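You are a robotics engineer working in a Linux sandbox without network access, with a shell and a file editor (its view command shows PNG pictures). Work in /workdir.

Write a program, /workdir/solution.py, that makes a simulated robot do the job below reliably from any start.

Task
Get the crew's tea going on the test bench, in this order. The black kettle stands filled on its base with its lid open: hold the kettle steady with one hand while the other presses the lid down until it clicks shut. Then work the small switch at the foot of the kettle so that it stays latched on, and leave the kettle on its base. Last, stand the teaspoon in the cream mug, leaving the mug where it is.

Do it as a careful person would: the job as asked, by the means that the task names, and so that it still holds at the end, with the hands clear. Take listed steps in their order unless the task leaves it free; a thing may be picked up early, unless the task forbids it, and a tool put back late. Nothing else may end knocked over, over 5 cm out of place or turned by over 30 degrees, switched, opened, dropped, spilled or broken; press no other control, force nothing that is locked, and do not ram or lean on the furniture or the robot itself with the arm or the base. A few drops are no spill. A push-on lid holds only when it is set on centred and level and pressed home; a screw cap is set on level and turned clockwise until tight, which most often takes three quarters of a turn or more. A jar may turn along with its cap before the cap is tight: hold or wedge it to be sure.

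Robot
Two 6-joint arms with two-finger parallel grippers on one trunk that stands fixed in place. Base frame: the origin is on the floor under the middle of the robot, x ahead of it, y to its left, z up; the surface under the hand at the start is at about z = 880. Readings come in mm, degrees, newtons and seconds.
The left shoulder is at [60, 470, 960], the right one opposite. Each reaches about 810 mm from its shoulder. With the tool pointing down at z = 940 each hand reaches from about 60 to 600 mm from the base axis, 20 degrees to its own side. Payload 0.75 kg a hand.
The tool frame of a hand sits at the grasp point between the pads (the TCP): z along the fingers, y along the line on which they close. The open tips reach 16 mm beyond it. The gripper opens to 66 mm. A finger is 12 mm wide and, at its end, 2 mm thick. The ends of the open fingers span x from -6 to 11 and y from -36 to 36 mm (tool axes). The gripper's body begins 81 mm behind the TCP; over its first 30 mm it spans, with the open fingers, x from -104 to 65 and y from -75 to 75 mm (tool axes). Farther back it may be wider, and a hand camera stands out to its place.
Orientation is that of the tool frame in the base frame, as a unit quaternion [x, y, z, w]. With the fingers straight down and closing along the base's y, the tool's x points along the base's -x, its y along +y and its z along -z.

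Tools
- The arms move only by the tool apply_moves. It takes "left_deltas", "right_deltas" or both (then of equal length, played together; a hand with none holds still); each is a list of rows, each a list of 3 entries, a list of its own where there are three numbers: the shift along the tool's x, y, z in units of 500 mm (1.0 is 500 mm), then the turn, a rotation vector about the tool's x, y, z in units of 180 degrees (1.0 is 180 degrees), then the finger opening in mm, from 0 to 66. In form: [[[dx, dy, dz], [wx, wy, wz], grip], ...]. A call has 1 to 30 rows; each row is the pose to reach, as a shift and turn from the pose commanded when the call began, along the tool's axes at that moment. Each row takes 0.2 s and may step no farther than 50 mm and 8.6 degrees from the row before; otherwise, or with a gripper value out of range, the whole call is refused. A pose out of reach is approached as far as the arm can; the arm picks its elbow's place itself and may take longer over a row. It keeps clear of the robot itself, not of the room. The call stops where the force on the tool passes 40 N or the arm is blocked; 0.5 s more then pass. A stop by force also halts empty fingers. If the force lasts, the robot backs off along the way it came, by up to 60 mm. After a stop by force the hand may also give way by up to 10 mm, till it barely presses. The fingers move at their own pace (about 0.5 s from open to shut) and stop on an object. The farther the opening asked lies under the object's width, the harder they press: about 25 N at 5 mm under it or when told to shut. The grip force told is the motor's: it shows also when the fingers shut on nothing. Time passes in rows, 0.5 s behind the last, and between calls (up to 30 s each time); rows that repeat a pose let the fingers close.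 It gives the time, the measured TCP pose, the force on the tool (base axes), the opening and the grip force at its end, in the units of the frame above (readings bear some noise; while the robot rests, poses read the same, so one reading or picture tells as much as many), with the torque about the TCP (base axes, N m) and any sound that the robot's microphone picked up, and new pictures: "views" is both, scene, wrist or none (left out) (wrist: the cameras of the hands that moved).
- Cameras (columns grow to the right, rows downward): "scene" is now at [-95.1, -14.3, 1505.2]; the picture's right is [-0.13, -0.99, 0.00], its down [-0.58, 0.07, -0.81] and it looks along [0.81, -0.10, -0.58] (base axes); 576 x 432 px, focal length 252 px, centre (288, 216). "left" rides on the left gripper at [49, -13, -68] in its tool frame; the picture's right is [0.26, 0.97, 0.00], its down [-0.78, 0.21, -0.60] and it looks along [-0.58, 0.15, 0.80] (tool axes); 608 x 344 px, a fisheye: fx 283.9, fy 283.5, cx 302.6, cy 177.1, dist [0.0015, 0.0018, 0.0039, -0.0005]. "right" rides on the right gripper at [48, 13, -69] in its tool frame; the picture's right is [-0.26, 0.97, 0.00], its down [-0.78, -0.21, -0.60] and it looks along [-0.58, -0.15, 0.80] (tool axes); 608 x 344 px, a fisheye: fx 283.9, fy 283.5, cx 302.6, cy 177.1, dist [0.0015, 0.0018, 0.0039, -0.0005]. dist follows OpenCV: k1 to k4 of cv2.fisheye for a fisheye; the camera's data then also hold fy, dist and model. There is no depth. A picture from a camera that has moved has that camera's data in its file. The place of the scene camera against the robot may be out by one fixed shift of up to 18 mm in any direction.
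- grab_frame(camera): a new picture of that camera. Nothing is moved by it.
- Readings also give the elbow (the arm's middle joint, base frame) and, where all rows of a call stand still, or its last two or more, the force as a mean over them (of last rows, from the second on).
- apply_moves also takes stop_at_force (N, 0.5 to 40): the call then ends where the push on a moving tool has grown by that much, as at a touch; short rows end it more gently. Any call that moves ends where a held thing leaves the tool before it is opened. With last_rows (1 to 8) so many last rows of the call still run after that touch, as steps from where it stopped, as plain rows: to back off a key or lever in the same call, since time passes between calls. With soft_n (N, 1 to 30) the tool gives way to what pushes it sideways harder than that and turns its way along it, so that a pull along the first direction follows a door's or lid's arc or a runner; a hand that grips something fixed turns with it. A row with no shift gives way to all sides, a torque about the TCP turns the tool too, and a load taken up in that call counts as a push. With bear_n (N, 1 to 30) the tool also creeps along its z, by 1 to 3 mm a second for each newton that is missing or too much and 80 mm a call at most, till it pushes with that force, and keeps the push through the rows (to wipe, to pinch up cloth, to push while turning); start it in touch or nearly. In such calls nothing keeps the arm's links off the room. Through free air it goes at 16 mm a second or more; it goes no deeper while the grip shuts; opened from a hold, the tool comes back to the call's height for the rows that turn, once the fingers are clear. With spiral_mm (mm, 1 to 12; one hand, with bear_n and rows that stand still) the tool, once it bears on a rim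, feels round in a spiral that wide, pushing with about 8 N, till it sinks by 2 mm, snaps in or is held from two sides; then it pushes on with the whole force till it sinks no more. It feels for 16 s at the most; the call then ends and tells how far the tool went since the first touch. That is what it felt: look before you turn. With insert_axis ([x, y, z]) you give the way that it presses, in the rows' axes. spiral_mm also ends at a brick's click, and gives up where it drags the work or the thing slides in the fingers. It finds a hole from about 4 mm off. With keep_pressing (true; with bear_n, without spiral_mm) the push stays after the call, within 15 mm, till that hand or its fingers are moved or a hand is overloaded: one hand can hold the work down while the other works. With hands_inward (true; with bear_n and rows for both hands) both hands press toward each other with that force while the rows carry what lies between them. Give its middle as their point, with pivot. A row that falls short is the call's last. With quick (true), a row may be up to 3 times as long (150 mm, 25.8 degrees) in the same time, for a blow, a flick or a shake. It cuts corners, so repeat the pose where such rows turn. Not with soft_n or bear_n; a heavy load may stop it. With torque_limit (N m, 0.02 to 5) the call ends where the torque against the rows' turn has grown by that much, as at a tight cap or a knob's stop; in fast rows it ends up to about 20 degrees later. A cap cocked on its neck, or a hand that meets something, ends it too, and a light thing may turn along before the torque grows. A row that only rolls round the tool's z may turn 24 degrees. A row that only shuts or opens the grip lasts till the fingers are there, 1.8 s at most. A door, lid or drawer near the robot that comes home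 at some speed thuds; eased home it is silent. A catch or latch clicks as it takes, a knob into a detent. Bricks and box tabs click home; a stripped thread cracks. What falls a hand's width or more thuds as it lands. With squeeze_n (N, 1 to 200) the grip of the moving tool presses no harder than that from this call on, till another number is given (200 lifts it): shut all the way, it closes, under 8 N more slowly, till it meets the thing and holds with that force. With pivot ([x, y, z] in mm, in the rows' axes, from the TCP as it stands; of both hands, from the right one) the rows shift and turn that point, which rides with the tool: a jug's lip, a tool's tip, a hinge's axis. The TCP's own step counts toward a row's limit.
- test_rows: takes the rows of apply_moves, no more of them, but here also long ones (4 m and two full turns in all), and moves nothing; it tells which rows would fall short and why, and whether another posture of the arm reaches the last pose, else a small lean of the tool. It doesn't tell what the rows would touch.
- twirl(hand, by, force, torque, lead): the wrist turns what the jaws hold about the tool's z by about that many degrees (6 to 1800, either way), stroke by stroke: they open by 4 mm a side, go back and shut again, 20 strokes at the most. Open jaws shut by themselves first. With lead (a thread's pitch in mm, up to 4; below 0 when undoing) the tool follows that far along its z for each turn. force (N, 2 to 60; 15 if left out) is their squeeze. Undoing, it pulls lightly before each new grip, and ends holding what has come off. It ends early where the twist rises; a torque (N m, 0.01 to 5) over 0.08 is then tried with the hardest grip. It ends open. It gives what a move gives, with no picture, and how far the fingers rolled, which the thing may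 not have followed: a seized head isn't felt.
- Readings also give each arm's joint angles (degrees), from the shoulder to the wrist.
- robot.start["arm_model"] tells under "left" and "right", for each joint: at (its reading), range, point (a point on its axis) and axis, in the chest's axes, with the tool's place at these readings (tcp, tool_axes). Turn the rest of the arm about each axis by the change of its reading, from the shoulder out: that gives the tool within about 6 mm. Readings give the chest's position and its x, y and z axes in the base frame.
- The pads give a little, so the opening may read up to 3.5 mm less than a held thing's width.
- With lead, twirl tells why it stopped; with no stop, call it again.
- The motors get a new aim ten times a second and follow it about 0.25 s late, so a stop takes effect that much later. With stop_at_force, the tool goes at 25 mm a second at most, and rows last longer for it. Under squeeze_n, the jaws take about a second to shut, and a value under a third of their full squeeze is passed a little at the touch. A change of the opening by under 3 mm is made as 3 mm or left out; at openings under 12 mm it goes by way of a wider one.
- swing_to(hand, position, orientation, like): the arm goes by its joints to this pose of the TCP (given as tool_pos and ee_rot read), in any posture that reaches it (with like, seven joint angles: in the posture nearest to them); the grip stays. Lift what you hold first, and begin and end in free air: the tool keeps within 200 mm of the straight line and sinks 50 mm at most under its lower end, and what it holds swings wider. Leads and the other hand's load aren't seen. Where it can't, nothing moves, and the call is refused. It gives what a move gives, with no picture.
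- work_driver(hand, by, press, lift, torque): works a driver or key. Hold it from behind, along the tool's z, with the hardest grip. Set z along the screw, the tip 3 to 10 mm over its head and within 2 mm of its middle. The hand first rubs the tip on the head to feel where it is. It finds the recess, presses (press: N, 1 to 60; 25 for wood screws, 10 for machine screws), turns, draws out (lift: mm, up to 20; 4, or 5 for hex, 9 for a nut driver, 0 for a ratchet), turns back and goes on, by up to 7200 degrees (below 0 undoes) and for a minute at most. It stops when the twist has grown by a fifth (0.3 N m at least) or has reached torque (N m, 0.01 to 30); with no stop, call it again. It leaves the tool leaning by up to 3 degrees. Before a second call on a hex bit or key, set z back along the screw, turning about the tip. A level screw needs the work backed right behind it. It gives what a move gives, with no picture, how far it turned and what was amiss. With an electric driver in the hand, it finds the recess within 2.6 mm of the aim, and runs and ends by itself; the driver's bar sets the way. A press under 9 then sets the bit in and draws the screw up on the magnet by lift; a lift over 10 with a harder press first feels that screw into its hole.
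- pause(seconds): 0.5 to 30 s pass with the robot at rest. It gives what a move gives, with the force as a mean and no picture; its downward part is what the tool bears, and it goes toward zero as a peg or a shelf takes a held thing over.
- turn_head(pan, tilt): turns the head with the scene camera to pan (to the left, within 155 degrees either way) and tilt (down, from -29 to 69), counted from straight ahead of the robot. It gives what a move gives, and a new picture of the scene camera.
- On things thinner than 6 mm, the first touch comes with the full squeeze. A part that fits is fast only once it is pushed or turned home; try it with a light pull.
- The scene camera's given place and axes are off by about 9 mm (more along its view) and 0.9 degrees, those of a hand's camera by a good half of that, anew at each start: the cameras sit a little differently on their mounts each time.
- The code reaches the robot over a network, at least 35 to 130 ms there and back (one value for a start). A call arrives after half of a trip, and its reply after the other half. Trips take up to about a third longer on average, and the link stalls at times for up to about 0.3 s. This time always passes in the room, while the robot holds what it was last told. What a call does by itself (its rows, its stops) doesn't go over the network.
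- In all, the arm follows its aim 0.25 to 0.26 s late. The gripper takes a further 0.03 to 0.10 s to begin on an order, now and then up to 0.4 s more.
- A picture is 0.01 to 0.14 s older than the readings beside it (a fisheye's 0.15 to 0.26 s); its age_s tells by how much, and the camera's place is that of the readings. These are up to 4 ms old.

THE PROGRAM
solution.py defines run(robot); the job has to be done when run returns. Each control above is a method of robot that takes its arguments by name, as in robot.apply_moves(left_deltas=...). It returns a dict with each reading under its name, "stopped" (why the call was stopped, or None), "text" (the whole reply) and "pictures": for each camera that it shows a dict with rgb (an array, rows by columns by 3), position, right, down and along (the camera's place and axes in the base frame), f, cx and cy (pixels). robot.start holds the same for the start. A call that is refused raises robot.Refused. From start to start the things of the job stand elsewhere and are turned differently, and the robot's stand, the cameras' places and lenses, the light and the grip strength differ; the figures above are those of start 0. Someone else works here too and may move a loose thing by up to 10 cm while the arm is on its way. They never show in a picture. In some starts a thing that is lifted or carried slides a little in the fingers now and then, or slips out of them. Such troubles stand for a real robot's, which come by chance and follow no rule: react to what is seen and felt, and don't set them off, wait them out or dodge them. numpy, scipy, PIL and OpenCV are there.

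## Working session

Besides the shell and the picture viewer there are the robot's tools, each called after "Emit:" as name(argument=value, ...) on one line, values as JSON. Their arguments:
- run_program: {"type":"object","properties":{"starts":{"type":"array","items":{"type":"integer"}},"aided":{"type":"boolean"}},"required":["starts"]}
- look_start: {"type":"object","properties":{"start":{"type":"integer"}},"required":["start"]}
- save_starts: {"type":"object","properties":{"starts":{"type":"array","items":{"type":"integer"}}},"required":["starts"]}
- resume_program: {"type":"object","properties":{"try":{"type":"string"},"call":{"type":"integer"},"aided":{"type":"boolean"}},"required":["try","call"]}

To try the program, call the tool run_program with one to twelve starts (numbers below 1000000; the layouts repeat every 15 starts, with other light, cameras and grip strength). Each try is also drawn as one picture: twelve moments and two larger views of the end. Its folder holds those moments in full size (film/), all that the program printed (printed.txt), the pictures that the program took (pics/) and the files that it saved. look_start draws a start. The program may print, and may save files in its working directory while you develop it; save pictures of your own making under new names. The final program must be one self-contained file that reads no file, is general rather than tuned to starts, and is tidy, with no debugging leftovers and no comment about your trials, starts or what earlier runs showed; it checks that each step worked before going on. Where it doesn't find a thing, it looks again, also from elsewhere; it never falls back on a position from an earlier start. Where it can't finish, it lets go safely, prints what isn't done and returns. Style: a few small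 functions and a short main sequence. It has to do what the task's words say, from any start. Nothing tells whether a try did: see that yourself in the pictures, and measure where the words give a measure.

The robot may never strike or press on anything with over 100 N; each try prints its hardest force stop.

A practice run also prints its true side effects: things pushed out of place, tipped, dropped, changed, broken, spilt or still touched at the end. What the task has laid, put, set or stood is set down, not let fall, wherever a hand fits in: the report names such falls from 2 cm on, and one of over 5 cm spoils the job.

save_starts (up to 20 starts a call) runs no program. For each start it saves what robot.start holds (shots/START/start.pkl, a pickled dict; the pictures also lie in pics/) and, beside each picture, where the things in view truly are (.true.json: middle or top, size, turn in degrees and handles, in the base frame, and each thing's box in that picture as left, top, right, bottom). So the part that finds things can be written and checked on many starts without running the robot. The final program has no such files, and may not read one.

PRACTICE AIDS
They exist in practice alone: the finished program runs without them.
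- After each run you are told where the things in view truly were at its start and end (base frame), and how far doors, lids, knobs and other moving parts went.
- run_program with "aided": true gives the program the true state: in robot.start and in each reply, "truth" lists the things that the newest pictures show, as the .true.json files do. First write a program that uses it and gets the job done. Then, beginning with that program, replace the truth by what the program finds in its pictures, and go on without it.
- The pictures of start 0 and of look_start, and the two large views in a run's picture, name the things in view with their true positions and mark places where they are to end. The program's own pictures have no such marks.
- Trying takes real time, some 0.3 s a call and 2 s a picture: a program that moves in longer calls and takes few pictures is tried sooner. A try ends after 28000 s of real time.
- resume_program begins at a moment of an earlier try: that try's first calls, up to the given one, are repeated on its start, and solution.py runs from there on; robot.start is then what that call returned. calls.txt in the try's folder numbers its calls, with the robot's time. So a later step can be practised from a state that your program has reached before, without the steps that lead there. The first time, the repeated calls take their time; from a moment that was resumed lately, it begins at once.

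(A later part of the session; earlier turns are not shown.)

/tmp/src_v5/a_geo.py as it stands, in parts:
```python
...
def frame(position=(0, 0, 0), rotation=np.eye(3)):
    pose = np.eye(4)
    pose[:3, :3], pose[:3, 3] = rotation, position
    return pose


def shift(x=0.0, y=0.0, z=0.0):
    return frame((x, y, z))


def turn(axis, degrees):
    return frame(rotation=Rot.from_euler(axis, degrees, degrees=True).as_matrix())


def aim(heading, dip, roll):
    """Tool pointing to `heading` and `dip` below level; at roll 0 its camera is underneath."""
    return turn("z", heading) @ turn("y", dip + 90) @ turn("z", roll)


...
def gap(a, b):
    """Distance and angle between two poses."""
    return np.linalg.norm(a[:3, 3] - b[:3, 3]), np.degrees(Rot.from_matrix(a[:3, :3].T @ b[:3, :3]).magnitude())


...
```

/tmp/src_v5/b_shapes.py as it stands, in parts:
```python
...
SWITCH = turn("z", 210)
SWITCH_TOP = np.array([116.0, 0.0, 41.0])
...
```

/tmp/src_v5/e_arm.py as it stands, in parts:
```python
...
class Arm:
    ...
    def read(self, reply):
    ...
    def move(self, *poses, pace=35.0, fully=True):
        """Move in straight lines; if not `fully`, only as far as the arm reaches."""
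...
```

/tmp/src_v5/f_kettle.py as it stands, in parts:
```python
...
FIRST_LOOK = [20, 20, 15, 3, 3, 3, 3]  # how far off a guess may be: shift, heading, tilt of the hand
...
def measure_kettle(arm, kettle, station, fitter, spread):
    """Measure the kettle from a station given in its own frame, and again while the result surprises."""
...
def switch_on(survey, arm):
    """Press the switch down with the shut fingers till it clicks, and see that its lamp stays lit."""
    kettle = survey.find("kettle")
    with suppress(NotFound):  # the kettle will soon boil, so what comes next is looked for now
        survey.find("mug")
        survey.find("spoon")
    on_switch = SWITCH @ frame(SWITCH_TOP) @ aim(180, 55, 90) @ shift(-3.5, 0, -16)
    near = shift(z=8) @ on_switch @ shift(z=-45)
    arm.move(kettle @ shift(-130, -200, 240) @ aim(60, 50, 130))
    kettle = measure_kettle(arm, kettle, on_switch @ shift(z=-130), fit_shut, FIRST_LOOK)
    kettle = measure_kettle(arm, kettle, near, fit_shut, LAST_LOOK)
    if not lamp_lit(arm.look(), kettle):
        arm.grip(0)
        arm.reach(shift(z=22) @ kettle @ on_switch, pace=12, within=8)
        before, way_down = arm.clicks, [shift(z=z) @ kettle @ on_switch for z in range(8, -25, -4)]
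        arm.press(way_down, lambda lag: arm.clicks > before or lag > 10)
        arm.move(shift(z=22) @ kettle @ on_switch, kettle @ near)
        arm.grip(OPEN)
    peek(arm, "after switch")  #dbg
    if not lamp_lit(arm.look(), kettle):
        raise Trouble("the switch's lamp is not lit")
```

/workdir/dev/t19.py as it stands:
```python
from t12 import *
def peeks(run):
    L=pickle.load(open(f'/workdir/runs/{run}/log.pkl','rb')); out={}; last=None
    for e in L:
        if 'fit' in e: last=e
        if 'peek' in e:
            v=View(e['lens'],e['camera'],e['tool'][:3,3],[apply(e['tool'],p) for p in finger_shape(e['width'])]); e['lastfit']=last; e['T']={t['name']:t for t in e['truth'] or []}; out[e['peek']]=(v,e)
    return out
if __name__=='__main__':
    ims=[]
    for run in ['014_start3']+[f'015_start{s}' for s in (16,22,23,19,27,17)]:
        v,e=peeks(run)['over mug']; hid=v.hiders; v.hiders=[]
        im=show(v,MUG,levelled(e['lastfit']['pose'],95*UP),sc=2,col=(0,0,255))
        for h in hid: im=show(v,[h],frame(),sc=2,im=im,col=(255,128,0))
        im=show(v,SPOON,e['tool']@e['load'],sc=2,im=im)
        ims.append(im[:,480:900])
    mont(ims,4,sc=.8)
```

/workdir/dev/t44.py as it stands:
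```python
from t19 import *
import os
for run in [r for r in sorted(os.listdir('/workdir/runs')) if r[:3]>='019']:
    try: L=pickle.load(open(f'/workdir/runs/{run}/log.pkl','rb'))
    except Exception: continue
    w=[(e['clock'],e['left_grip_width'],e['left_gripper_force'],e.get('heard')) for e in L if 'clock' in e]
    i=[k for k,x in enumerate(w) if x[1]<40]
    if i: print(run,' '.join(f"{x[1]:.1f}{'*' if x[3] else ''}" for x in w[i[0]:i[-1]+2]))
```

View /tmp/m.png

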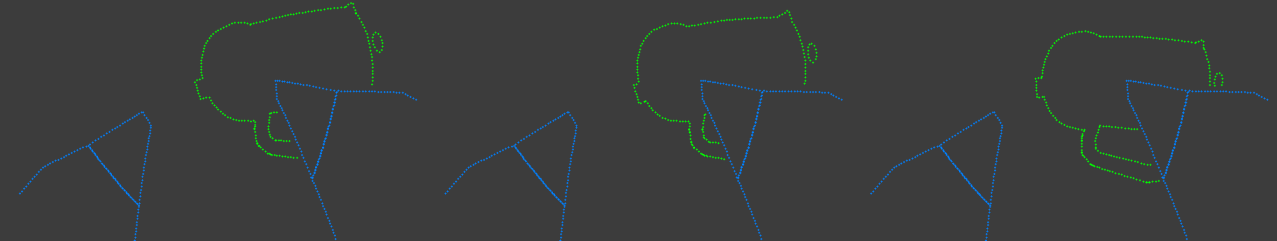

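```bash
cd /workdir/dev; python3 - <<'E'
from du import *
on_switch = SWITCH @ frame(SWITCH_TOP) @ aim(180, 55, 90) @ shift(-3.5, 0, -16)
st=on_switch@shift(0,0,-170)@turn("y",21)@turn("x",-8)@turn("z",-15)
print(min((gap(st,shift(-190,-115,195)@aim(59,43,r))[1],r) for r in range(60,140)))
E
cd ..; python3 - <<'E'
p='src/f_kettle.py'; s=open(p).read()
s=s.replace('''    arm.move(kettle @ shift(-130, -200, 240) @ aim(60, 50, 130))
    kettle = measure_kettle(arm, kettle, on_switch @ shift(z=-130), fit_shut, FIRST_LOOK)
''','''    kettle = measure_kettle(arm, kettle, shift(-190, -115, 195) @ aim(59, 43, 98), fit_shut, FIRST_LOOK)
''')
open(p,'w').write(s)
E
grep -n "aim(59" src/f_kettle.py; dev/build.sh
```

```text
(np.float64(0.5265463732940957), 99)
118:    kettle = measure_kettle(arm, kettle, shift(-190, -115, 195) @ aim(59, 43, 98), fit_shut, FIRST_LOOK)
1073 solution.py
```

Emit:
run_program(starts=[120,121,122,123,124,125,126,128,131,134])

```text
start 120: the program ran to its end; ended at 142 s after 80 calls; force stops 0; side effects: none; picture: runs/033_start120/film.png
truly, at the start (base frame, mm): kettle middle [420.0, 69.0, 994.0], turned -90.0 degrees; kettle lid middle [421.0, 47.0, 1152.0], turned to 81.7 degrees (shut 0.0, open 82.0); kettle switch middle [323.0, 45.0, 918.0], turned to 0.0 degrees (shut 0.0, open 14.0); teaspoon middle [413.0, -152.0, 887.0], turned -23.0 degrees; mug middle [367.0, -311.0, 927.0], turned -53.0 degrees; heat gun middle [599.0, 414.0, 908.0], turned -90.0 degrees; lid middle [660.0, -630.0, 1023.0], turned -90.0 degrees; chain link middle [614.0, -431.0, 890.0], turned to 0.0 degrees (shut -50.0, open 50.0); chain link middle [617.0, -415.0, 890.0], turned to -0.0 degrees (shut -50.0, open 50.0); chain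 offcut middle [622.0, -392.0, 890.0], turned -101.0 degrees; piston middle [560.0, 700.0, 902.0], turned -90.0 degrees; chain link middle [626.0, -369.0, 890.0], turned to -0.0 degrees (shut -50.0, open 50.0); brake fluid bottle middle [660.0, -630.0, 954.0], turned -90.0 degrees
truly, at the end (base frame, mm): kettle middle [417.0, 69.0, 994.0], turned -90.0 degrees; kettle lid middle [417.0, 97.0, 1095.0], turned to -0.0 degrees (shut 0.0, open 82.0); kettle switch middle [321.0, 46.0, 909.0], turned to 14.0 degrees (shut 0.0, open 14.0); teaspoon middle [359.0, -271.0, 953.0], turned -123.0 degrees; mug middle [367.0, -311.0, 927.0], turned -53.0 degrees; heat gun middle [599.0, 414.0, 908.0], turned -90.0 degrees; chain link middle [614.0, -431.0, 890.0], turned to 0.0 degrees (shut -50.0, open 50.0); chain link middle [617.0, -415.0, 890.0], turned to -0.0 degrees (shut -50.0, open 50.0); chain offcut middle [622.0, -392.0, 890.0], turned -101.0 degrees; fairing fastener middle [590.0, -264.0, 886.0], turned -62.0 degrees; chain link middle [626.0, -369.0, 890.0], turned to -0.0 degrees (shut -50.0, open 50.0); piston middle [560.0, 700.0, 902.0], turned -90.0 degrees; lid middle [660.0, -630.0, 1023.0], turned -90.0 degrees; fairing fastener middle [650.0, -252.0, 886.0], turned -76.0 degrees; chain link middle [685.0, -369.0, 890.0], turned to 0.0 degrees (shut -50.0, open 50.0); chain offcut middle [689.0, -392.0, 890.0], turned -81.0 degrees
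truly, parts that move: kettle lid turns from 0 (shut) to 82 (open) degrees: 81.7 at the start, -0 to 81.8 on the way, -0 at the end; kettle switch turns from 0 (shut) to 14 (open) degrees: 0 at the start, 0 to 14 on the way, 14 at the end; chain link turns from -50 (shut) to 50 (open) degrees: 0 at the start, 0 to 0 on the way, 0 at the end; chain link turns from -50 (shut) to 50 (open) degrees: -0 at the start, -0 to -0 on the way, -0 at the end; chain link turns from -50 (shut) to 50 (open) degrees: -0 at the start, -0 to -0 on the way, -0 at the end; chain link turns from -50 (shut) to 50 (open) degrees: -0 at the start, -0 to -0 on the way, -0 at the end; heat gun trigger slides from 0 (shut) to 4 (open) mm: -0 at the start, -0 to -0 on the way, -0 at the end; gauge power switch turns from 0 (shut) to 90 (open) degrees: 0 at the start, 0 to 0 on the way, 0 at the end
The lid is shut, the kettle was switched on and the spoon stands in the mug.

start 121: the program ran to its end; ended at 137 s after 77 calls; force stops 0; side effects: none; picture: runs/033_start121/film.png
truly, at the start (base frame, mm): kettle middle [420.0, 69.0, 994.0], turned -90.0 degrees; kettle lid middle [421.0, 47.0, 1152.0], turned to 81.7 degrees (shut 0.0, open 82.0); kettle switch middle [323.0, 45.0, 918.0], turned to 0.0 degrees (shut 0.0, open 14.0); teaspoon middle [293.0, -183.0, 887.0], turned 59.0 degrees; mug middle [441.0, -138.0, 927.0], turned -68.0 degrees; heat gun middle [599.0, 414.0, 908.0], turned -90.0 degrees; chain link middle [614.0, -431.0, 890.0], turned to 0.0 degrees (shut -50.0, open 50.0); lid middle [660.0, -630.0, 1023.0], turned -90.0 degrees; chain link middle [617.0, -415.0, 890.0], turned to -0.0 degrees (shut -50.0, open 50.0); chain offcut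 middle [622.0, -392.0, 890.0], turned -101.0 degrees; piston middle [560.0, 700.0, 902.0], turned -90.0 degrees; chain link middle [626.0, -369.0, 890.0], turned to -0.0 degrees (shut -50.0, open 50.0); brake fluid bottle middle [660.0, -630.0, 954.0], turned -90.0 degrees; fairing fastener middle [590.0, -264.0, 886.0], turned -62.0 degrees
truly, at the end (base frame, mm): kettle middle [421.0, 70.0, 994.0], turned -91.0 degrees; kettle lid middle [422.0, 98.0, 1095.0], turned to -0.0 degrees (shut 0.0, open 82.0); kettle switch middle [325.0, 48.0, 909.0], turned to 14.0 degrees (shut 0.0, open 14.0); teaspoon middle [430.0, -97.0, 952.0], turned -103.0 degrees; mug middle [438.0, -137.0, 927.0], turned -68.0 degrees; fairing fastener middle [590.0, -264.0, 886.0], turned -62.0 degrees; fairing fastener middle [650.0, -252.0, 886.0], turned -76.0 degrees; ride height shim middle [545.0, -40.0, 883.0], turned -90.0 degrees; used brake pad middle [621.0, -80.0, 883.0], turned -102.0 degrees; heat gun trigger middle [578.0, 444.0, 907.0], slid to -0.0 (shut 0.0, open 4.0); heat gun middle [599.0, 414.0, 908.0], turned -90.0 degrees; fairing fastener middle [710.0, -240.0, 886.0], turned -90.0 degrees; kettle base middle [420.0, 100.0, 891.0], turned -90.0 degrees; brake pad middle [701.0, -70.0, 884.0], turned -85.0 degrees; piston middle [560.0, 700.0, 902.0], turned -90.0 degrees; data logger middle [610.0, 70.0, 919.0], turned -82.0 degrees
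truly, parts that move: kettle lid turns from 0 (shut) to 82 (open) degrees: 81.7 at the start, -0 to 81.9 on the way, -0 at the end; kettle switch turns from 0 (shut) to 14 (open) degrees: 0 at the start, 0 to 14 on the way, 14 at the end; chain link turns from -50 (shut) to 50 (open) degrees: 0 at the start, 0 to 0 on the way, 0 at the end; chain link turns from -50 (shut) to 50 (open) degrees: -0 at the start, -0 to -0 on the way, -0 at the end; chain link turns from -50 (shut) to 50 (open) degrees: -0 at the start, -0 to -0 on the way, -0 at the end; chain link turns from -50 (shut) to 50 (open) degrees: -0 at the start, -0 to -0 on the way, 0 at the end; heat gun trigger slides from 0 (shut) to 4 (open) mm: -0 at the start, -0 to -0 on the way, -0 at the end; gauge power switch turns from 0 (shut) to 90 (open) degrees: 0 at the start, 0 to 0 on the way, 0 at the end
The lid is shut, the kettle was switched on and the spoon stands in the mug.

start 122: the program ran to its end; ended at 134 s after 77 calls; force stops 0; side effects: none; picture: runs/033_start122/film.png
truly, at the start (base frame, mm): kettle middle [470.0, 69.0, 994.0], turned -90.0 degrees; kettle lid middle [471.0, 47.0, 1152.0], turned to 81.7 degrees (shut 0.0, open 82.0); kettle switch middle [373.0, 45.0, 918.0], turned to 0.0 degrees (shut 0.0, open 14.0); teaspoon middle [356.0, -170.0, 887.0], turned -34.0 degrees; mug middle [504.0, -247.0, 927.0], turned 19.0 degrees; heat gun middle [649.0, 414.0, 908.0], turned -90.0 degrees
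truly, at the end (base frame, mm): kettle middle [471.0, 69.0, 994.0], turned -91.0 degrees; kettle lid middle [472.0, 97.0, 1095.0], turned to -0.0 degrees (shut 0.0, open 82.0); kettle switch middle [375.0, 46.0, 909.0], turned to 14.0 degrees (shut 0.0, open 14.0); teaspoon middle [486.0, -226.0, 954.0], turned -87.0 degrees; mug middle [504.0, -247.0, 927.0], turned 19.0 degrees; fairing fastener middle [640.0, -264.0, 886.0], turned -62.0 degrees; chain link middle [735.0, -369.0, 890.0], turned to 0.0 degrees (shut -50.0, open 50.0); fairing fastener middle [700.0, -252.0, 886.0], turned -76.0 degrees; sample cup middle [740.0, -530.0, 903.0], turned -90.0 degrees; brake fluid bottle middle [710.0, -630.0, 954.0], turned -90.0 degrees; fairing fastener middle [760.0, -240.0, 886.0], turned -90.0 degrees; heat gun trigger middle [628.0, 444.0, 907.0], slid to -0.0 (shut 0.0, open 4.0); heat gun middle [649.0, 414.0, 908.0], turned -90.0 degrees; ride height shim middle [595.0, -40.0, 883.0], turned -90.0 degrees; used brake pad middle [671.0, -80.0, 883.0], turned -102.0 degrees; spacers drawer middle [537.0, -570.0, 709.0], slid to 0.0 (shut 0.0, open 426.0)
truly, parts that move: kettle lid turns from 0 (shut) to 82 (open) degrees: 81.7 at the start, -0 to 81.9 on the way, -0 at the end; kettle switch turns from 0 (shut) to 14 (open) degrees: 0 at the start, 0 to 14 on the way, 14 at the end; chain link turns from -50 (shut) to 50 (open) degrees: -0 at the start, -0 to -0 on the way, -0 at the end; chain link turns from -50 (shut) to 50 (open) degrees: -0 at the start, -0 to -0 on the way, -0 at the end; heat gun trigger slides from 0 (shut) to 4 (open) mm: -0 at the start, -0 to -0 on the way, -0 at the end; chain link turns from -50 (shut) to 50 (open) degrees: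 -0 at the start, -0 to -0 on the way, 0 at the end; download button slides from 0 (shut) to 4 (open) mm: -0 at the start, -0 to -0 on the way, -0 at the end; gauge power switch turns from 0 (shut) to 90 (open) degrees: 0 at the start, 0 to 0 on the way, 0 at the end
The lid is shut, the kettle was switched on and the spoon stands in the mug.

start 123: the program ran to its end; ended at 135 s after 78 calls; force stops 0; side effects: none; picture: runs/033_start123/film.png
truly, at the start (base frame, mm): kettle middle [520.0, 19.0, 994.0], turned -90.0 degrees; kettle lid middle [521.0, -3.0, 1152.0], turned to 81.7 degrees (shut 0.0, open 82.0); kettle switch middle [423.0, -5.0, 918.0], turned to 0.0 degrees (shut 0.0, open 14.0); teaspoon middle [386.0, -207.0, 887.0], turned -64.0 degrees; mug middle [547.0, -329.0, 927.0], turned -82.0 degrees
truly, at the end (base frame, mm): kettle middle [519.0, 19.0, 994.0], turned -89.0 degrees; kettle lid middle [519.0, 47.0, 1095.0], turned to -0.0 degrees (shut 0.0, open 82.0); kettle switch middle [423.0, -5.0, 909.0], turned to 14.0 degrees (shut 0.0, open 14.0); teaspoon middle [552.0, -289.0, 951.0], turned -106.0 degrees; mug middle [548.0, -329.0, 927.0], turned -82.0 degrees; fairing fastener middle [690.0, -314.0, 886.0], turned -62.0 degrees; lid middle [760.0, -680.0, 1023.0], turned -90.0 degrees; fairing fastener middle [750.0, -302.0, 886.0], turned -76.0 degrees; sample cup middle [790.0, -580.0, 903.0], turned -90.0 degrees; brake fluid bottle middle [760.0, -680.0, 954.0], turned -90.0 degrees; fairing fastener middle [810.0, -290.0, 886.0], turned -90.0 degrees; workshop rag middle [650.0, -790.0, 883.0], its own corners [[570.0, -729.0, 881.0], [570.0, -735.0, 883.0], [573.0, -735.0, 884.0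], [577.0, -730.0, 886.0]], 27% lying open; spacers drawer middle [587.0, -620.0, 709.0], slid to 0.0 (shut 0.0, open 426.0); chain breaker handle middle [940.0, -500.0, 1052.0], turned to 0.0 degrees (shut 0.0, open 1080.0); used brake pad middle [721.0, -130.0, 883.0], turned -102.0 degrees; ride height shim middle [645.0, -90.0, 883.0], turned -90.0 degrees
truly, parts that move: kettle lid turns from 0 (shut) to 82 (open) degrees: 81.7 at the start, -0 to 82 on the way, -0 at the end; kettle switch turns from 0 (shut) to 14 (open) degrees: 0 at the start, 0 to 14 on the way, 14 at the end; chain link turns from -50 (shut) to 50 (open) degrees: -0 at the start, -0 to -0 on the way, -0 at the end; gauge power switch turns from 0 (shut) to 90 (open) degrees: 0 at the start, 0 to 0 on the way, 0 at the end; gauge ram slides from 0 (shut) to 35 (open) mm: -0 at the start, -0 to -0 on the way, -0 at the end; chain breaker handle turns from 0 (shut) to 1080 (open) degrees: 0 at the start, 0 to 0 on the way, 0 at the end; rivet press lever turns from 0 (shut) to 80 (open) degrees: -0 at the start, -0 to -0 on the way, -0 at the end; chain breaker pin slides from 0 (shut) to 18 (open) mm: 0 at the start, 0 to 0 on the way, 0 at the end
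The lid is shut, the kettle was switched on and the spoon stands in the mug.

start 124: the program ran to its end; ended at 136 s after 78 calls; force stops 0; side effects: none; picture: runs/033_start124/film.png
truly, at the start (base frame, mm): kettle middle [370.0, 69.0, 994.0], turned -90.0 degrees; kettle lid middle [371.0, 47.0, 1152.0], turned to 81.7 degrees (shut 0.0, open 82.0); kettle switch middle [273.0, 45.0, 918.0], turned to 0.0 degrees (shut 0.0, open 14.0); teaspoon middle [310.0, -215.0, 887.0], turned -70.0 degrees; mug middle [411.0, -138.0, 927.0], turned -95.0 degrees; heat gun trigger middle [528.0, 444.0, 907.0], slid to -0.0 (shut 0.0, open 4.0); heat gun middle [549.0, 414.0, 908.0], turned -90.0 degrees; lid middle [610.0, -630.0, 1023.0], turned -90.0 degrees; chain link middle [564.0, -431.0, 890.0], turned to 0.0 degrees (shut -50.0, open 50.0); chain link middle [567.0, -415.0, 890.0], turned to -0.0 degrees (shut -50.0, open 50.0); chain offcut middle [572.0, -392.0, 890.0], turned -101.0 degrees; chain link middle [576.0, -369.0, 890.0], turned to -0.0 degrees (shut -50.0, open 50.0); piston middle [510.0, 700.0, 902.0], turned -90.0 degrees; brake fluid bottle middle [610.0, -630.0, 954.0], turned -90.0 degrees; tool battery pack middle [580.0, 290.0, 911.0], turned -86.0 degrees; fairing fastener middle [540.0, -264.0, 886.0], turned -62.0 degrees
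truly, at the end (base frame, mm): kettle middle [373.0, 70.0, 994.0], turned -90.0 degrees; kettle lid middle [373.0, 98.0, 1095.0], turned to -0.0 degrees (shut 0.0, open 82.0); kettle switch middle [277.0, 46.0, 909.0], turned to 14.0 degrees (shut 0.0, open 14.0); teaspoon middle [421.0, -97.0, 951.0], turned -91.0 degrees; mug middle [406.0, -133.0, 927.0], turned -100.0 degrees; fairing fastener middle [540.0, -264.0, 886.0], turned -62.0 degrees; chain link middle [576.0, -369.0, 890.0], turned to -0.0 degrees (shut -50.0, open 50.0); fairing fastener middle [600.0, -252.0, 886.0], turned -76.0 degrees; ride height shim middle [495.0, -40.0, 883.0], turned -90.0 degrees; used brake pad middle [571.0, -80.0, 883.0], turned -102.0 degrees; fairing fastener middle [660.0, -240.0, 886.0], turned -90.0 degrees; heat gun trigger middle [528.0, 444.0, 907.0], slid to -0.0 (shut 0.0, open 4.0); heat gun middle [549.0, 414.0, 908.0], turned -90.0 degrees; brake pad middle [651.0, -70.0, 884.0], turned -85.0 degrees; piston middle [510.0, 700.0, 902.0], turned -90.0 degrees; kettle base middle [371.0, 100.0, 891.0], turned -90.0 degrees
truly, parts that move: kettle lid turns from 0 (shut) to 82 (open) degrees: 81.7 at the start, -0 to 82 on the way, -0 at the end; kettle switch turns from 0 (shut) to 14 (open) degrees: 0 at the start, 0 to 14 on the way, 14 at the end; heat gun trigger slides from 0 (shut) to 4 (open) mm: -0 at the start, -0 to -0 on the way, -0 at the end; chain link turns from -50 (shut) to 50 (open) degrees: 0 at the start, 0 to 0 on the way, 0 at the end; chain link turns from -50 (shut) to 50 (open) degrees: -0 at the start, -0 to -0 on the way, -0 at the end; chain link turns from -50 (shut) to 50 (open) degrees: -0 at the start, -0 to -0 on the way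, -0 at the end; chain link turns from -50 (shut) to 50 (open) degrees: -0 at the start, -0 to -0 on the way, -0 at the end; gauge power switch turns from 0 (shut) to 90 (open) degrees: 0 at the start, 0 to 0 on the way, 0 at the end
The lid is shut, the kettle was switched on and the spoon stands in the mug.

start 125: the program ran to its end; ended at 145 s after 78 calls; force stops 0; side effects: none; picture: runs/033_start125/film.png
truly, at the start (base frame, mm): kettle middle [370.0, 69.0, 994.0], turned -90.0 degrees; kettle lid middle [371.0, 47.0, 1152.0], turned to 81.7 degrees (shut 0.0, open 82.0); kettle switch middle [273.0, 45.0, 918.0], turned to 0.0 degrees (shut 0.0, open 14.0); teaspoon middle [245.0, -203.0, 887.0], turned 112.0 degrees; mug middle [427.0, -189.0, 927.0], turned 110.0 degrees; heat gun trigger middle [528.0, 444.0, 907.0], slid to -0.0 (shut 0.0, open 4.0); heat gun middle [549.0, 414.0, 908.0], turned -90.0 degrees; lid middle [610.0, -630.0, 1023.0], turned -90.0 degrees; chain link middle [564.0, -431.0, 890.0], turned to 0.0 degrees (shut -50.0, open 50.0); chain link middle [567.0, -415.0, 890.0], turned to -0.0 degrees (shut -50.0, open 50.0); chain offcut middle [572.0, -392.0, 890.0], turned -101.0 degrees; chain link middle [576.0, -369.0, 890.0], turned to -0.0 degrees (shut -50.0, open 50.0); piston middle [510.0, 700.0, 902.0], turned -90.0 degrees; brake fluid bottle middle [610.0, -630.0, 954.0], turned -90.0 degrees; tool battery pack middle [580.0, 290.0, 911.0], turned -86.0 degrees; sleeved sensor adaptor middle [595.0, 615.0, 886.0], turned -86.0 degrees
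truly, at the end (base frame, mm): kettle middle [371.0, 67.0, 994.0], turned -90.0 degrees; kettle lid middle [371.0, 95.0, 1095.0], turned to -0.0 degrees (shut 0.0, open 82.0); kettle switch middle [275.0, 44.0, 909.0], turned to 14.0 degrees (shut 0.0, open 14.0); teaspoon middle [444.0, -183.0, 952.0], turned -147.0 degrees; mug middle [427.0, -189.0, 927.0], turned 111.0 degrees; chain link middle [576.0, -369.0, 890.0], turned to -0.0 degrees (shut -50.0, open 50.0); chain offcut middle [572.0, -392.0, 890.0], turned -101.0 degrees; chain link middle [567.0, -415.0, 890.0], turned to -0.0 degrees (shut -50.0, open 50.0); chain link middle [564.0, -431.0, 890.0], turned to 0.0 degrees (shut -50.0, open 50.0); fairing fastener middle [600.0, -252.0, 886.0], turned -76.0 degrees; heat gun trigger middle [528.0, 444.0, 907.0], slid to -0.0 (shut 0.0, open 4.0); heat gun middle [549.0, 414.0, 908.0], turned -90.0 degrees; chain offcut middle [639.0, -392.0, 890.0], turned -81.0 degrees; fairing fastener middle [660.0, -240.0, 886.0], turned -90.0 degrees; used brake pad middle [571.0, -80.0, 883.0], turned -102.0 degrees; ride height shim middle [495.0, -40.0, 883.0], turned -90.0 degrees
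truly, parts that move: kettle lid turns from 0 (shut) to 82 (open) degrees: 81.7 at the start, -0 to 81.8 on the way, -0 at the end; kettle switch turns from 0 (shut) to 14 (open) degrees: 0 at the start, 0 to 14 on the way, 14 at the end; heat gun trigger slides from 0 (shut) to 4 (open) mm: -0 at the start, -0 to -0 on the way, -0 at the end; chain link turns from -50 (shut) to 50 (open) degrees: 0 at the start, 0 to 0 on the way, 0 at the end; chain link turns from -50 (shut) to 50 (open) degrees: -0 at the start, -0 to -0 on the way, -0 at the end; chain link turns from -50 (shut) to 50 (open) degrees: -0 at the start, -0 to -0 on the way, -0 at the end; chain link turns from -50 (shut) to 50 (open) degrees: -0 at the start, -0 to -0 on the way, -0 at the end; gauge power switch turns from 0 (shut) to 90 (open) degrees: 0 at the start, 0 to 0 on the way, 0 at the end
The lid is shut, the kettle was switched on and the spoon stands in the mug.

start 126: the program ran to its end; ended at 144 s after 80 calls; force stops 0; side effects: none; picture: runs/033_start126/film.png
truly, at the start (base frame, mm): kettle middle [420.0, 119.0, 994.0], turned -90.0 degrees; kettle lid middle [421.0, 97.0, 1152.0], turned to 81.7 degrees (shut 0.0, open 82.0); kettle switch middle [323.0, 95.0, 918.0], turned to 0.0 degrees (shut 0.0, open 14.0); teaspoon middle [273.0, -15.0, 887.0], turned 89.0 degrees; mug middle [413.0, -130.0, 927.0], turned 90.0 degrees; heat gun middle [599.0, 464.0, 908.0], turned -90.0 degrees; lid middle [660.0, -580.0, 1023.0], turned -90.0 degrees; chain link middle [614.0, -381.0, 890.0], turned to 0.0 degrees (shut -50.0, open 50.0); workshop rag middle [550.0, -690.0, 883.0], its own corners [[470.0, -629.0, 881.0], [470.0, -635.0,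 883.0], [473.0, -635.0, 884.0], [477.0, -630.0, 886.0]], 27% lying open; chain link middle [617.0, -365.0, 890.0], turned to -0.0 degrees (shut -50.0, open 50.0); brake fluid bottle middle [660.0, -580.0, 954.0], turned -90.0 degrees; tool battery pack middle [630.0, 340.0, 911.0], turned -86.0 degrees; kettle base middle [420.0, 150.0, 891.0], turned -90.0 degrees; chain offcut middle [622.0, -342.0, 890.0], turned -101.0 degrees; chain link middle [626.0, -319.0, 890.0], turned to -0.0 degrees (shut -50.0, open 50.0)
truly, at the end (base frame, mm): kettle middle [420.0, 118.0, 994.0], turned -90.0 degrees; kettle lid middle [420.0, 146.0, 1095.0], turned to -0.0 degrees (shut 0.0, open 82.0); kettle switch middle [324.0, 94.0, 909.0], turned to 14.0 degrees (shut 0.0, open 14.0); teaspoon middle [401.0, -122.0, 955.0], turned -58.0 degrees; mug middle [413.0, -130.0, 927.0], turned 90.0 degrees; fairing fastener middle [590.0, -214.0, 886.0], turned -62.0 degrees; chain offcut middle [622.0, -342.0, 890.0], turned -101.0 degrees; fairing fastener middle [650.0, -202.0, 886.0], turned -76.0 degrees; chain offcut middle [689.0, -342.0, 890.0], turned -81.0 degrees; fairing fastener middle [710.0, -190.0, 886.0], turned -90.0 degrees; used brake pad middle [621.0, -30.0, 883.0], turned -102.0 degrees; ride height shim middle [545.0, 10.0, 883.0], turned -90.0 degrees; heat gun trigger middle [578.0, 494.0, 907.0], slid to -0.0 (shut 0.0, open 4.0); heat gun middle [599.0, 464.0, 908.0], turned -90.0 degrees; brake pad middle [701.0, -20.0, 884.0], turned -85.0 degrees; brake fluid bottle middle [660.0, -580.0, 954.0], turned -90.0 degrees
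truly, parts that move: kettle lid turns from 0 (shut) to 82 (open) degrees: 81.7 at the start, -0 to 81.8 on the way, -0 at the end; kettle switch turns from 0 (shut) to 14 (open) degrees: 0 at the start, 0 to 14 on the way, 14 at the end; chain link turns from -50 (shut) to 50 (open) degrees: 0 at the start, 0 to 0 on the way, 0 at the end; chain link turns from -50 (shut) to 50 (open) degrees: -0 at the start, -0 to -0 on the way, -0 at the end; chain link turns from -50 (shut) to 50 (open) degrees: -0 at the start, -0 to -0 on the way, -0 at the end; heat gun trigger slides from 0 (shut) to 4 (open) mm: -0 at the start, -0 to -0 on the way, -0 at the end; chain link turns from -50 (shut) to 50 (open) degrees: 0 at the start, 0 to 0 on the way, 0 at the end; chain link turns from -50 (shut) to 50 (open) degrees: 0 at the start, 0 to 0 on the way, 0 at the end
The lid is shut, the kettle was switched on and the spoon stands in the mug.

start 128: the program ran to its end; ended at 131 s after 76 calls; force stops 0; side effects: none; picture: runs/033_start128/film.png
truly, at the start (base frame, mm): kettle middle [420.0, 19.0, 994.0], turned -90.0 degrees; kettle lid middle [421.0, -3.0, 1152.0], turned to 81.7 degrees (shut 0.0, open 82.0); kettle switch middle [323.0, -5.0, 918.0], turned to 0.0 degrees (shut 0.0, open 14.0); teaspoon middle [317.0, -212.0, 887.0], turned -111.0 degrees; mug middle [469.0, -226.0, 927.0], turned -159.0 degrees; heat gun middle [599.0, 364.0, 908.0], turned -90.0 degrees; piston middle [560.0, 650.0, 902.0], turned -90.0 degrees; chain link middle [614.0, -481.0, 890.0], turned to 0.0 degrees (shut -50.0, open 50.0); chain link middle [617.0, -465.0, 890.0], turned to -0.0 degrees (shut -50.0, open 50.0); chain offcut middle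 [622.0, -442.0, 890.0], turned -101.0 degrees; chain link middle [626.0, -419.0, 890.0], turned to -0.0 degrees (shut -50.0, open 50.0); fairing fastener middle [590.0, -314.0, 886.0], turned -62.0 degrees; lid middle [660.0, -680.0, 1023.0], turned -90.0 degrees; sleeved sensor adaptor middle [645.0, 565.0, 886.0], turned -86.0 degrees
truly, at the end (base frame, mm): kettle middle [422.0, 20.0, 994.0], turned -91.0 degrees; kettle lid middle [423.0, 48.0, 1095.0], turned to -0.0 degrees (shut 0.0, open 82.0); kettle switch middle [326.0, -2.0, 909.0], turned to 14.0 degrees (shut 0.0, open 14.0); teaspoon middle [484.0, -193.0, 954.0], turned -101.0 degrees; mug middle [469.0, -226.0, 927.0], turned -159.0 degrees; fairing fastener middle [590.0, -314.0, 886.0], turned -62.0 degrees; chain link middle [626.0, -419.0, 890.0], turned to -0.0 degrees (shut -50.0, open 50.0); chain offcut middle [622.0, -442.0, 890.0], turned -101.0 degrees; fairing fastener middle [650.0, -302.0, 886.0], turned -76.0 degrees; chain link middle [685.0, -419.0, 890.0], turned to 0.0 degrees (shut -50.0, open 50.0); fairing fastener middle [710.0, -290.0, 886.0], turned -90.0 degrees; ride height shim middle [545.0, -90.0, 883.0], turned -90.0 degrees; used brake pad middle [621.0, -130.0, 883.0], turned -102.0 degrees; sample cup middle [690.0, -580.0, 903.0], turned -90.0 degrees; heat gun trigger middle [578.0, 394.0, 907.0], slid to -0.0 (shut 0.0, open 4.0); brake pad middle [701.0, -120.0, 884.0], turned -85.0 degrees
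truly, parts that move: kettle lid turns from 0 (shut) to 82 (open) degrees: 81.7 at the start, -0 to 82 on the way, -0 at the end; kettle switch turns from 0 (shut) to 14 (open) degrees: 0 at the start, 0 to 14 on the way, 14 at the end; chain link turns from -50 (shut) to 50 (open) degrees: 0 at the start, 0 to 0 on the way, 0 at the end; chain link turns from -50 (shut) to 50 (open) degrees: -0 at the start, -0 to -0 on the way, -0 at the end; chain link turns from -50 (shut) to 50 (open) degrees: -0 at the start, -0 to -0 on the way, -0 at the end; chain link turns from -50 (shut) to 50 (open) degrees: -0 at the start, -0 to -0 on the way, 0 at the end; gauge power switch turns from 0 (shut) to 90 (open) degrees: 0 at the start, 0 to 0 on the way, 0 at the end; heat gun trigger slides from 0 (shut) to 4 (open) mm: -0 at the start, -0 to -0 on the way, -0 at the end
The lid is shut, the kettle was switched on and the spoon stands in the mug.

start 131: the program ran to its end; ended at 136 s after 77 calls; force stops 0; side effects: none; picture: runs/033_start131/film.png
truly, at the start (base frame, mm): kettle middle [470.0, 69.0, 994.0], turned -90.0 degrees; kettle lid middle [471.0, 47.0, 1152.0], turned to 81.7 degrees (shut 0.0, open 82.0); kettle switch middle [373.0, 45.0, 918.0], turned to 0.0 degrees (shut 0.0, open 14.0); teaspoon middle [360.0, -71.0, 887.0], turned 2.0 degrees; mug middle [500.0, -240.0, 927.0], turned -44.0 degrees; heat gun middle [649.0, 414.0, 908.0], turned -90.0 degrees
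truly, at the end (base frame, mm): kettle middle [472.0, 70.0, 994.0], turned -90.0 degrees; kettle lid middle [472.0, 98.0, 1095.0], turned to -0.0 degrees (shut 0.0, open 82.0); kettle switch middle [376.0, 47.0, 909.0], turned to 14.0 degrees (shut 0.0, open 14.0); teaspoon middle [495.0, -213.0, 948.0], turned -113.0 degrees; mug middle [500.0, -240.0, 927.0], turned -44.0 degrees; fairing fastener middle [640.0, -264.0, 886.0], turned -62.0 degrees; chain link middle [664.0, -431.0, 890.0], turned to 0.0 degrees (shut -50.0, open 50.0); chain link middle [676.0, -369.0, 890.0], turned to -0.0 degrees (shut -50.0, open 50.0); fairing fastener middle [700.0, -252.0, 886.0], turned -76.0 degrees; chain link middle [735.0, -369.0, 890.0], turned to 0.0 degrees (shut -50.0, open 50.0); chain offcut middle [739.0, -392.0, 890.0], turned -81.0 degrees; chain link middle [745.0, -431.0, 890.0], turned to -0.0 degrees (shut -50.0, open 50.0); lid middle [710.0, -630.0, 1023.0], turned -90.0 degrees; sample cup middle [740.0, -530.0, 903.0], turned -90.0 degrees; fairing fastener middle [760.0, -240.0, 886.0], turned -90.0 degrees; brake fluid bottle middle [710.0, -630.0, 954.0], turned -90.0 degrees
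truly, parts that move: kettle lid turns from 0 (shut) to 82 (open) degrees: 81.7 at the start, -0 to 82 on the way, -0 at the end; kettle switch turns from 0 (shut) to 14 (open) degrees: 0 at the start, 0 to 14 on the way, 14 at the end; chain link turns from -50 (shut) to 50 (open) degrees: -0 at the start, -0 to -0 on the way, -0 at the end; heat gun trigger slides from 0 (shut) to 4 (open) mm: -0 at the start, -0 to -0 on the way, -0 at the end; gauge power switch turns from 0 (shut) to 90 (open) degrees: 0 at the start, 0 to 0 on the way, 0 at the end; chain link turns from -50 (shut) to 50 (open) degrees: -0 at the start, -0 to -0 on the way, -0 at the end; chain link turns from -50 (shut) to 50 (open) degrees: 0 at the start, 0 to 0 on the way, 0 at the end; chain link turns from -50 (shut) to 50 (open) degrees: 0 at the start, 0 to 0 on the way, 0 at the end
The lid is shut, the kettle was switched on and the spoon stands in the mug.

start 134: the program ran to its end; ended at 141 s after 79 calls; force stops 0; side effects: none; picture: runs/033_start134/film.png
truly, at the start (base frame, mm): kettle middle [370.0, 69.0, 994.0], turned -90.0 degrees; kettle lid middle [371.0, 47.0, 1152.0], turned to 81.7 degrees (shut 0.0, open 82.0); kettle switch middle [273.0, 45.0, 918.0], turned to 0.0 degrees (shut 0.0, open 14.0); teaspoon middle [386.0, -124.0, 887.0], turned 92.0 degrees; mug middle [365.0, -278.0, 927.0], turned 69.0 degrees; heat gun trigger middle [528.0, 444.0, 907.0], slid to -0.0 (shut 0.0, open 4.0); heat gun middle [549.0, 414.0, 908.0], turned -90.0 degrees; lid middle [610.0, -630.0, 1023.0], turned -90.0 degrees; chain link middle [564.0, -431.0, 890.0], turned to 0.0 degrees (shut -50.0, open 50.0); chain link middle [567.0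, -415.0, 890.0], turned to -0.0 degrees (shut -50.0, open 50.0); chain offcut middle [572.0, -392.0, 890.0], turned -101.0 degrees; chain link middle [576.0, -369.0, 890.0], turned to -0.0 degrees (shut -50.0, open 50.0); brake fluid bottle middle [610.0, -630.0, 954.0], turned -90.0 degrees; tool battery pack middle [580.0, 290.0, 911.0], turned -86.0 degrees; fairing fastener middle [540.0, -264.0, 886.0], turned -62.0 degrees; sleeved sensor adaptor middle [595.0, 615.0, 886.0], turned -86.0 degrees
truly, at the end (base frame, mm): kettle middle [373.0, 70.0, 994.0], turned -90.0 degrees; kettle lid middle [374.0, 98.0, 1095.0], turned to -0.0 degrees (shut 0.0, open 82.0); kettle switch middle [278.0, 46.0, 909.0], turned to 14.0 degrees (shut 0.0, open 14.0); teaspoon middle [374.0, -281.0, 951.0], turned -123.0 degrees; mug middle [365.0, -279.0, 927.0], turned 67.0 degrees; chain link middle [564.0, -431.0, 890.0], turned to 0.0 degrees (shut -50.0, open 50.0); chain link middle [567.0, -415.0, 890.0], turned to -0.0 degrees (shut -50.0, open 50.0); chain offcut middle [572.0, -392.0, 890.0], turned -101.0 degrees; chain link middle [576.0, -369.0, 890.0], turned to -0.0 degrees (shut -50.0, open 50.0); heat gun middle [549.0, 414.0, 908.0], turned -90.0 degrees; fairing fastener middle [540.0, -264.0, 886.0], turned -62.0 degrees; lid middle [610.0, -630.0, 1023.0], turned -90.0 degrees; brake fluid bottle middle [610.0, -630.0, 954.0], turned -90.0 degrees; chain offcut middle [639.0, -392.0, 890.0], turned -81.0 degrees; chain link middle [635.0, -369.0, 890.0], turned to 0.0 degrees (shut -50.0, open 50.0); chain link middle [642.0, -415.0, 890.0], turned to 0.0 degrees (shut -50.0, open 50.0)
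truly, parts that move: kettle lid turns from 0 (shut) to 82 (open) degrees: 81.7 at the start, -0 to 82 on the way, -0 at the end; kettle switch turns from 0 (shut) to 14 (open) degrees: 0 at the start, 0 to 14 on the way, 14 at the end; heat gun trigger slides from 0 (shut) to 4 (open) mm: -0 at the start, -0 to -0 on the way, -0 at the end; chain link turns from -50 (shut) to 50 (open) degrees: 0 at the start, 0 to 0 on the way, 0 at the end; chain link turns from -50 (shut) to 50 (open) degrees: -0 at the start, -0 to -0 on the way, -0 at the end; chain link turns from -50 (shut) to 50 (open) degrees: -0 at the start, -0 to -0 on the way, -0 at the end; chain link turns from -50 (shut) to 50 (open) degrees: -0 at the start, -0 to -0 on the way, -0 at the end; chain link turns from -50 (shut) to 50 (open) degrees: 0 at the start, 0 to 0 on the way, 0 at the end
The lid is shut, the kettle was switched on and the spoon stands in the mug.
```

```bash
cd /workdir/dev; cp -r ../src /tmp/src_v6; python3 rep.py $(ls ../runs | grep ^033); for d in ../runs/033*; do echo -n "${d#../runs/}: "; grep -E "^fit " $d/notes.txt | awk '{printf "%s ", $NF}'; grep -E "^fit 7 " $d/notes.txt | sed 's/.*tcp//'; done; python3 t44.py | tail -18 | cut -c1-30 | tr '\n' ' '
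```

```text
033_start120 clicks 49.40 92.10 end 142.10 lamp 0.01 0.51 slant 10 load 0.40 7 below 236 0.54 shows 0.35 minfit 0.68 rough 0.72 spoon 0.71
033_start121 clicks 47.50 87.90 end 137.20 lamp 0.02 0.51 slant 10 load 0.44 28 below 191 0.51 shows 0.89 minfit 0.71 rough 0.68 spoon 0.57
033_start122 clicks 46.60 90.10 end 133.60 lamp 0.02 0.46 slant 10 load 0.28 19 below 103 0.07 shows 0.72 minfit 0.67 rough 0.68 spoon 0.74
033_start123 clicks 49.70 92.20 end 134.90 lamp 0.01 0.49 slant 2 load 0.64 -4 below 395 0.81 shows 0.82 minfit 0.66 rough 0.76 spoon 0.69
033_start124 clicks 47.60 93.20 end 136.10 lamp 0.03 0.49 slant 10 load 0.69 -2 below 330 0.84 shows 0.89 minfit 0.7 rough 0.86 spoon 0.70
033_start125 clicks 46.90 90.50 end 145.20 lamp 0.01 0.42 slant 10 load 0.67 -1 below 288 0.37 shows 0.38 minfit 0.73 rough 0.52 spoon 0.76
033_start126 clicks 51.50 93.70 end 144.20 lamp 0.02 0.49 slant 10 load 0.78 -5 below 219 0.76 shows 1.07 minfit 0.79 rough 0.68 spoon 0.79
033_start128 clicks 46.40 89.10 end 131.40 lamp 0.01 0.51 slant 10 load 0.81 -2 below 438 0.88 shows 0.86 minfit 0.7 rough 0.81 spoon 0.58
033_start131 clicks 46.50 90.20 end 135.70 lamp 0.02 0.47 slant 10 load 0.59 -6 below 328 0.47 shows 0.48 minfit 0.72 rough 0.79 spoon 0.80
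033_start134 clicks 46.40 89.00 end 140.50 lamp 0.03 0.52 slant 10 load 0.68 -1 below 382 0.65 shows 0.64 minfit 0.67 rough 0.75 spoon 0.69
033_start120: 0.98 0.97 0.87 0.71 0.86 0.93 0.90 0.94 0.69 0.68 0.94 0.96 0.94  [ 6.3 -3.5 -1.1] 0.90
033_start121: 0.98 0.98 0.81 0.71 0.87 0.96 1.00 0.88 0.87 0.83 0.89 0.93 0.87  [2.2 2.4 2. ] 1.00
033_start122: 1.00 0.96 0.84 0.67 0.81 0.98 1.00 0.96 0.84 0.84 0.94 0.95 0.93  [ 2.7 -1.1 -0.5] 1.00
033_start123: 0.99 0.97 0.82 0.75 0.90 0.66 0.99 1.00 0.89 0.88 0.87 1.00 0.90 0.89  [-22.9   6.6  11.3] 0.99
033_start124: 0.98 0.96 0.81 0.70 0.82 0.97 0.95 0.87 0.85 0.77 1.00 1.00 0.93  [ 0.3  0.3 -0.8] 0.95
033_start125: 0.98 0.96 0.86 0.73 0.88 0.94 0.98 0.91 0.82 0.87 0.93 0.93 0.95  [-2.5 -2.7 -4.6] 0.98
033_start126: 0.99 0.97 0.82 0.79 0.80 0.95 1.00 0.83 0.82 0.82 1.00 0.96 0.96  [ 7.1 -5.6 -3.3] 1.00
033_start128: 0.98 0.97 0.88 0.70 0.88 0.86 0.94 0.82 0.83 0.83 1.00 0.96 0.89  [ 0.1  5.3 10.5] 0.94
033_start131: 0.99 0.99 0.84 0.72 0.85 0.98 1.00 0.99 0.87 0.84 0.93 0.97 0.94  [-2.9  3.8  0.7] 1.00
033_start134: 1.00 0.98 0.84 0.85 0.81 0.96 0.96 0.75 0.74 0.67 0.94 0.95 0.95  [-2.4  1.7 -1.3] 0.96
032_start113 23.5 23.5 23.5 23 032_start114 23.2 23.5 23.5 23 032_start115 23.6 23.0 22.8 23 032_start116 23.3 23.3 23.3 23 032_start117 23.6 23.6 23.4 23 032_start118 23.4 23.5 23.5 23 032_start119 23.5 23.5 23.5 23 032_start127 23.4 23.4 23.4 23 033_start120 23.5 23.7 23.7 23 033_start121 23.5 23.5 23.5 23 033_start122 23.6 23.6 23.6 23 033_start123 23.4 23.4 23.4 23 033_start124 23.6 23.6 23.6 23 033_start125 23.6 23.6 23.6 23 033_start126 23.4 23.4 23.4 23 033_start128 23.5 23.5 23.5 23 033_start131 23.5 23.5 23.5 23 033_start134 23.4 23.4 23.4 23 
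```

```bash
cd /workdir; ls; ls src dev; wc -l src/*.py; cat dev/build.sh
```

```text
__pycache__
dev
pics
runs
shots
solution.py
src
start0
summ.py
dev:
build.sh
du.py
dv.py
e1.py
e2.py
e3.py
e4.py
e5.py
e6.py
e7.py
fault.py
fing.pkl
fing.py
fr.py
geo.py
hooks.py
kfit.pkl
kin.py
kinlib.py
kmodel.py
kviews.pkl
lib0.py
mont.py
nn.sh
o1.py
o2.py
r1.py
ref49.pkl
ref56.pkl
rep.py
t1.py
t10.py
t11.py
t12.py
t13.py
t14.py
t15.py
t16.py
t17.py
t18.py
t19.py
t2.py
t20.py
t21.py
t22.py
t23.py
t24.py
t25.py
t26.py
t27.py
t28.py
t29.py
t3.py
t30.py
t31.py
t32.py
t33.py
t34.py
t35.py
t36.py
t37.py
t38.py
t39.py
t4.py
t40.py
t41.py
t42.py
t43.py
t44.py
t45.py
t46.py
t47.py
t48.py
t49.py
t5.py
t50.py
t51.py
t52.py
t53.py
t54.py
t55.py
t56.py
t57.py
t58.py
t59.py
t6.py
t7.py
t8.py
t9.py
tmp.py
vis.py

src:
a_geo.py
b_shapes.py
c_vis.py
d_find.py
e_arm.py
f_kettle.py
g_spoon.py
z_main.py
   90 src/a_geo.py
   42 src/b_shapes.py
  147 src/c_vis.py
  133 src/d_find.py
  156 src/e_arm.py
  131 src/f_kettle.py
  293 src/g_spoon.py
   39 src/z_main.py
 1031 total
#!/bin/bash
# build.sh [final|peek|...]
cd /workdir
if [ "$1" = final ]; then cat src/*.py | grep -v '#dbg' > solution.py
else cat src/*.py dev/hooks.py > solution.py; [ "$1" = peek ] && echo "PEEK = True" >> solution.py; fi
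python3 -m py_compile solution.py && wc -l solution.py
```

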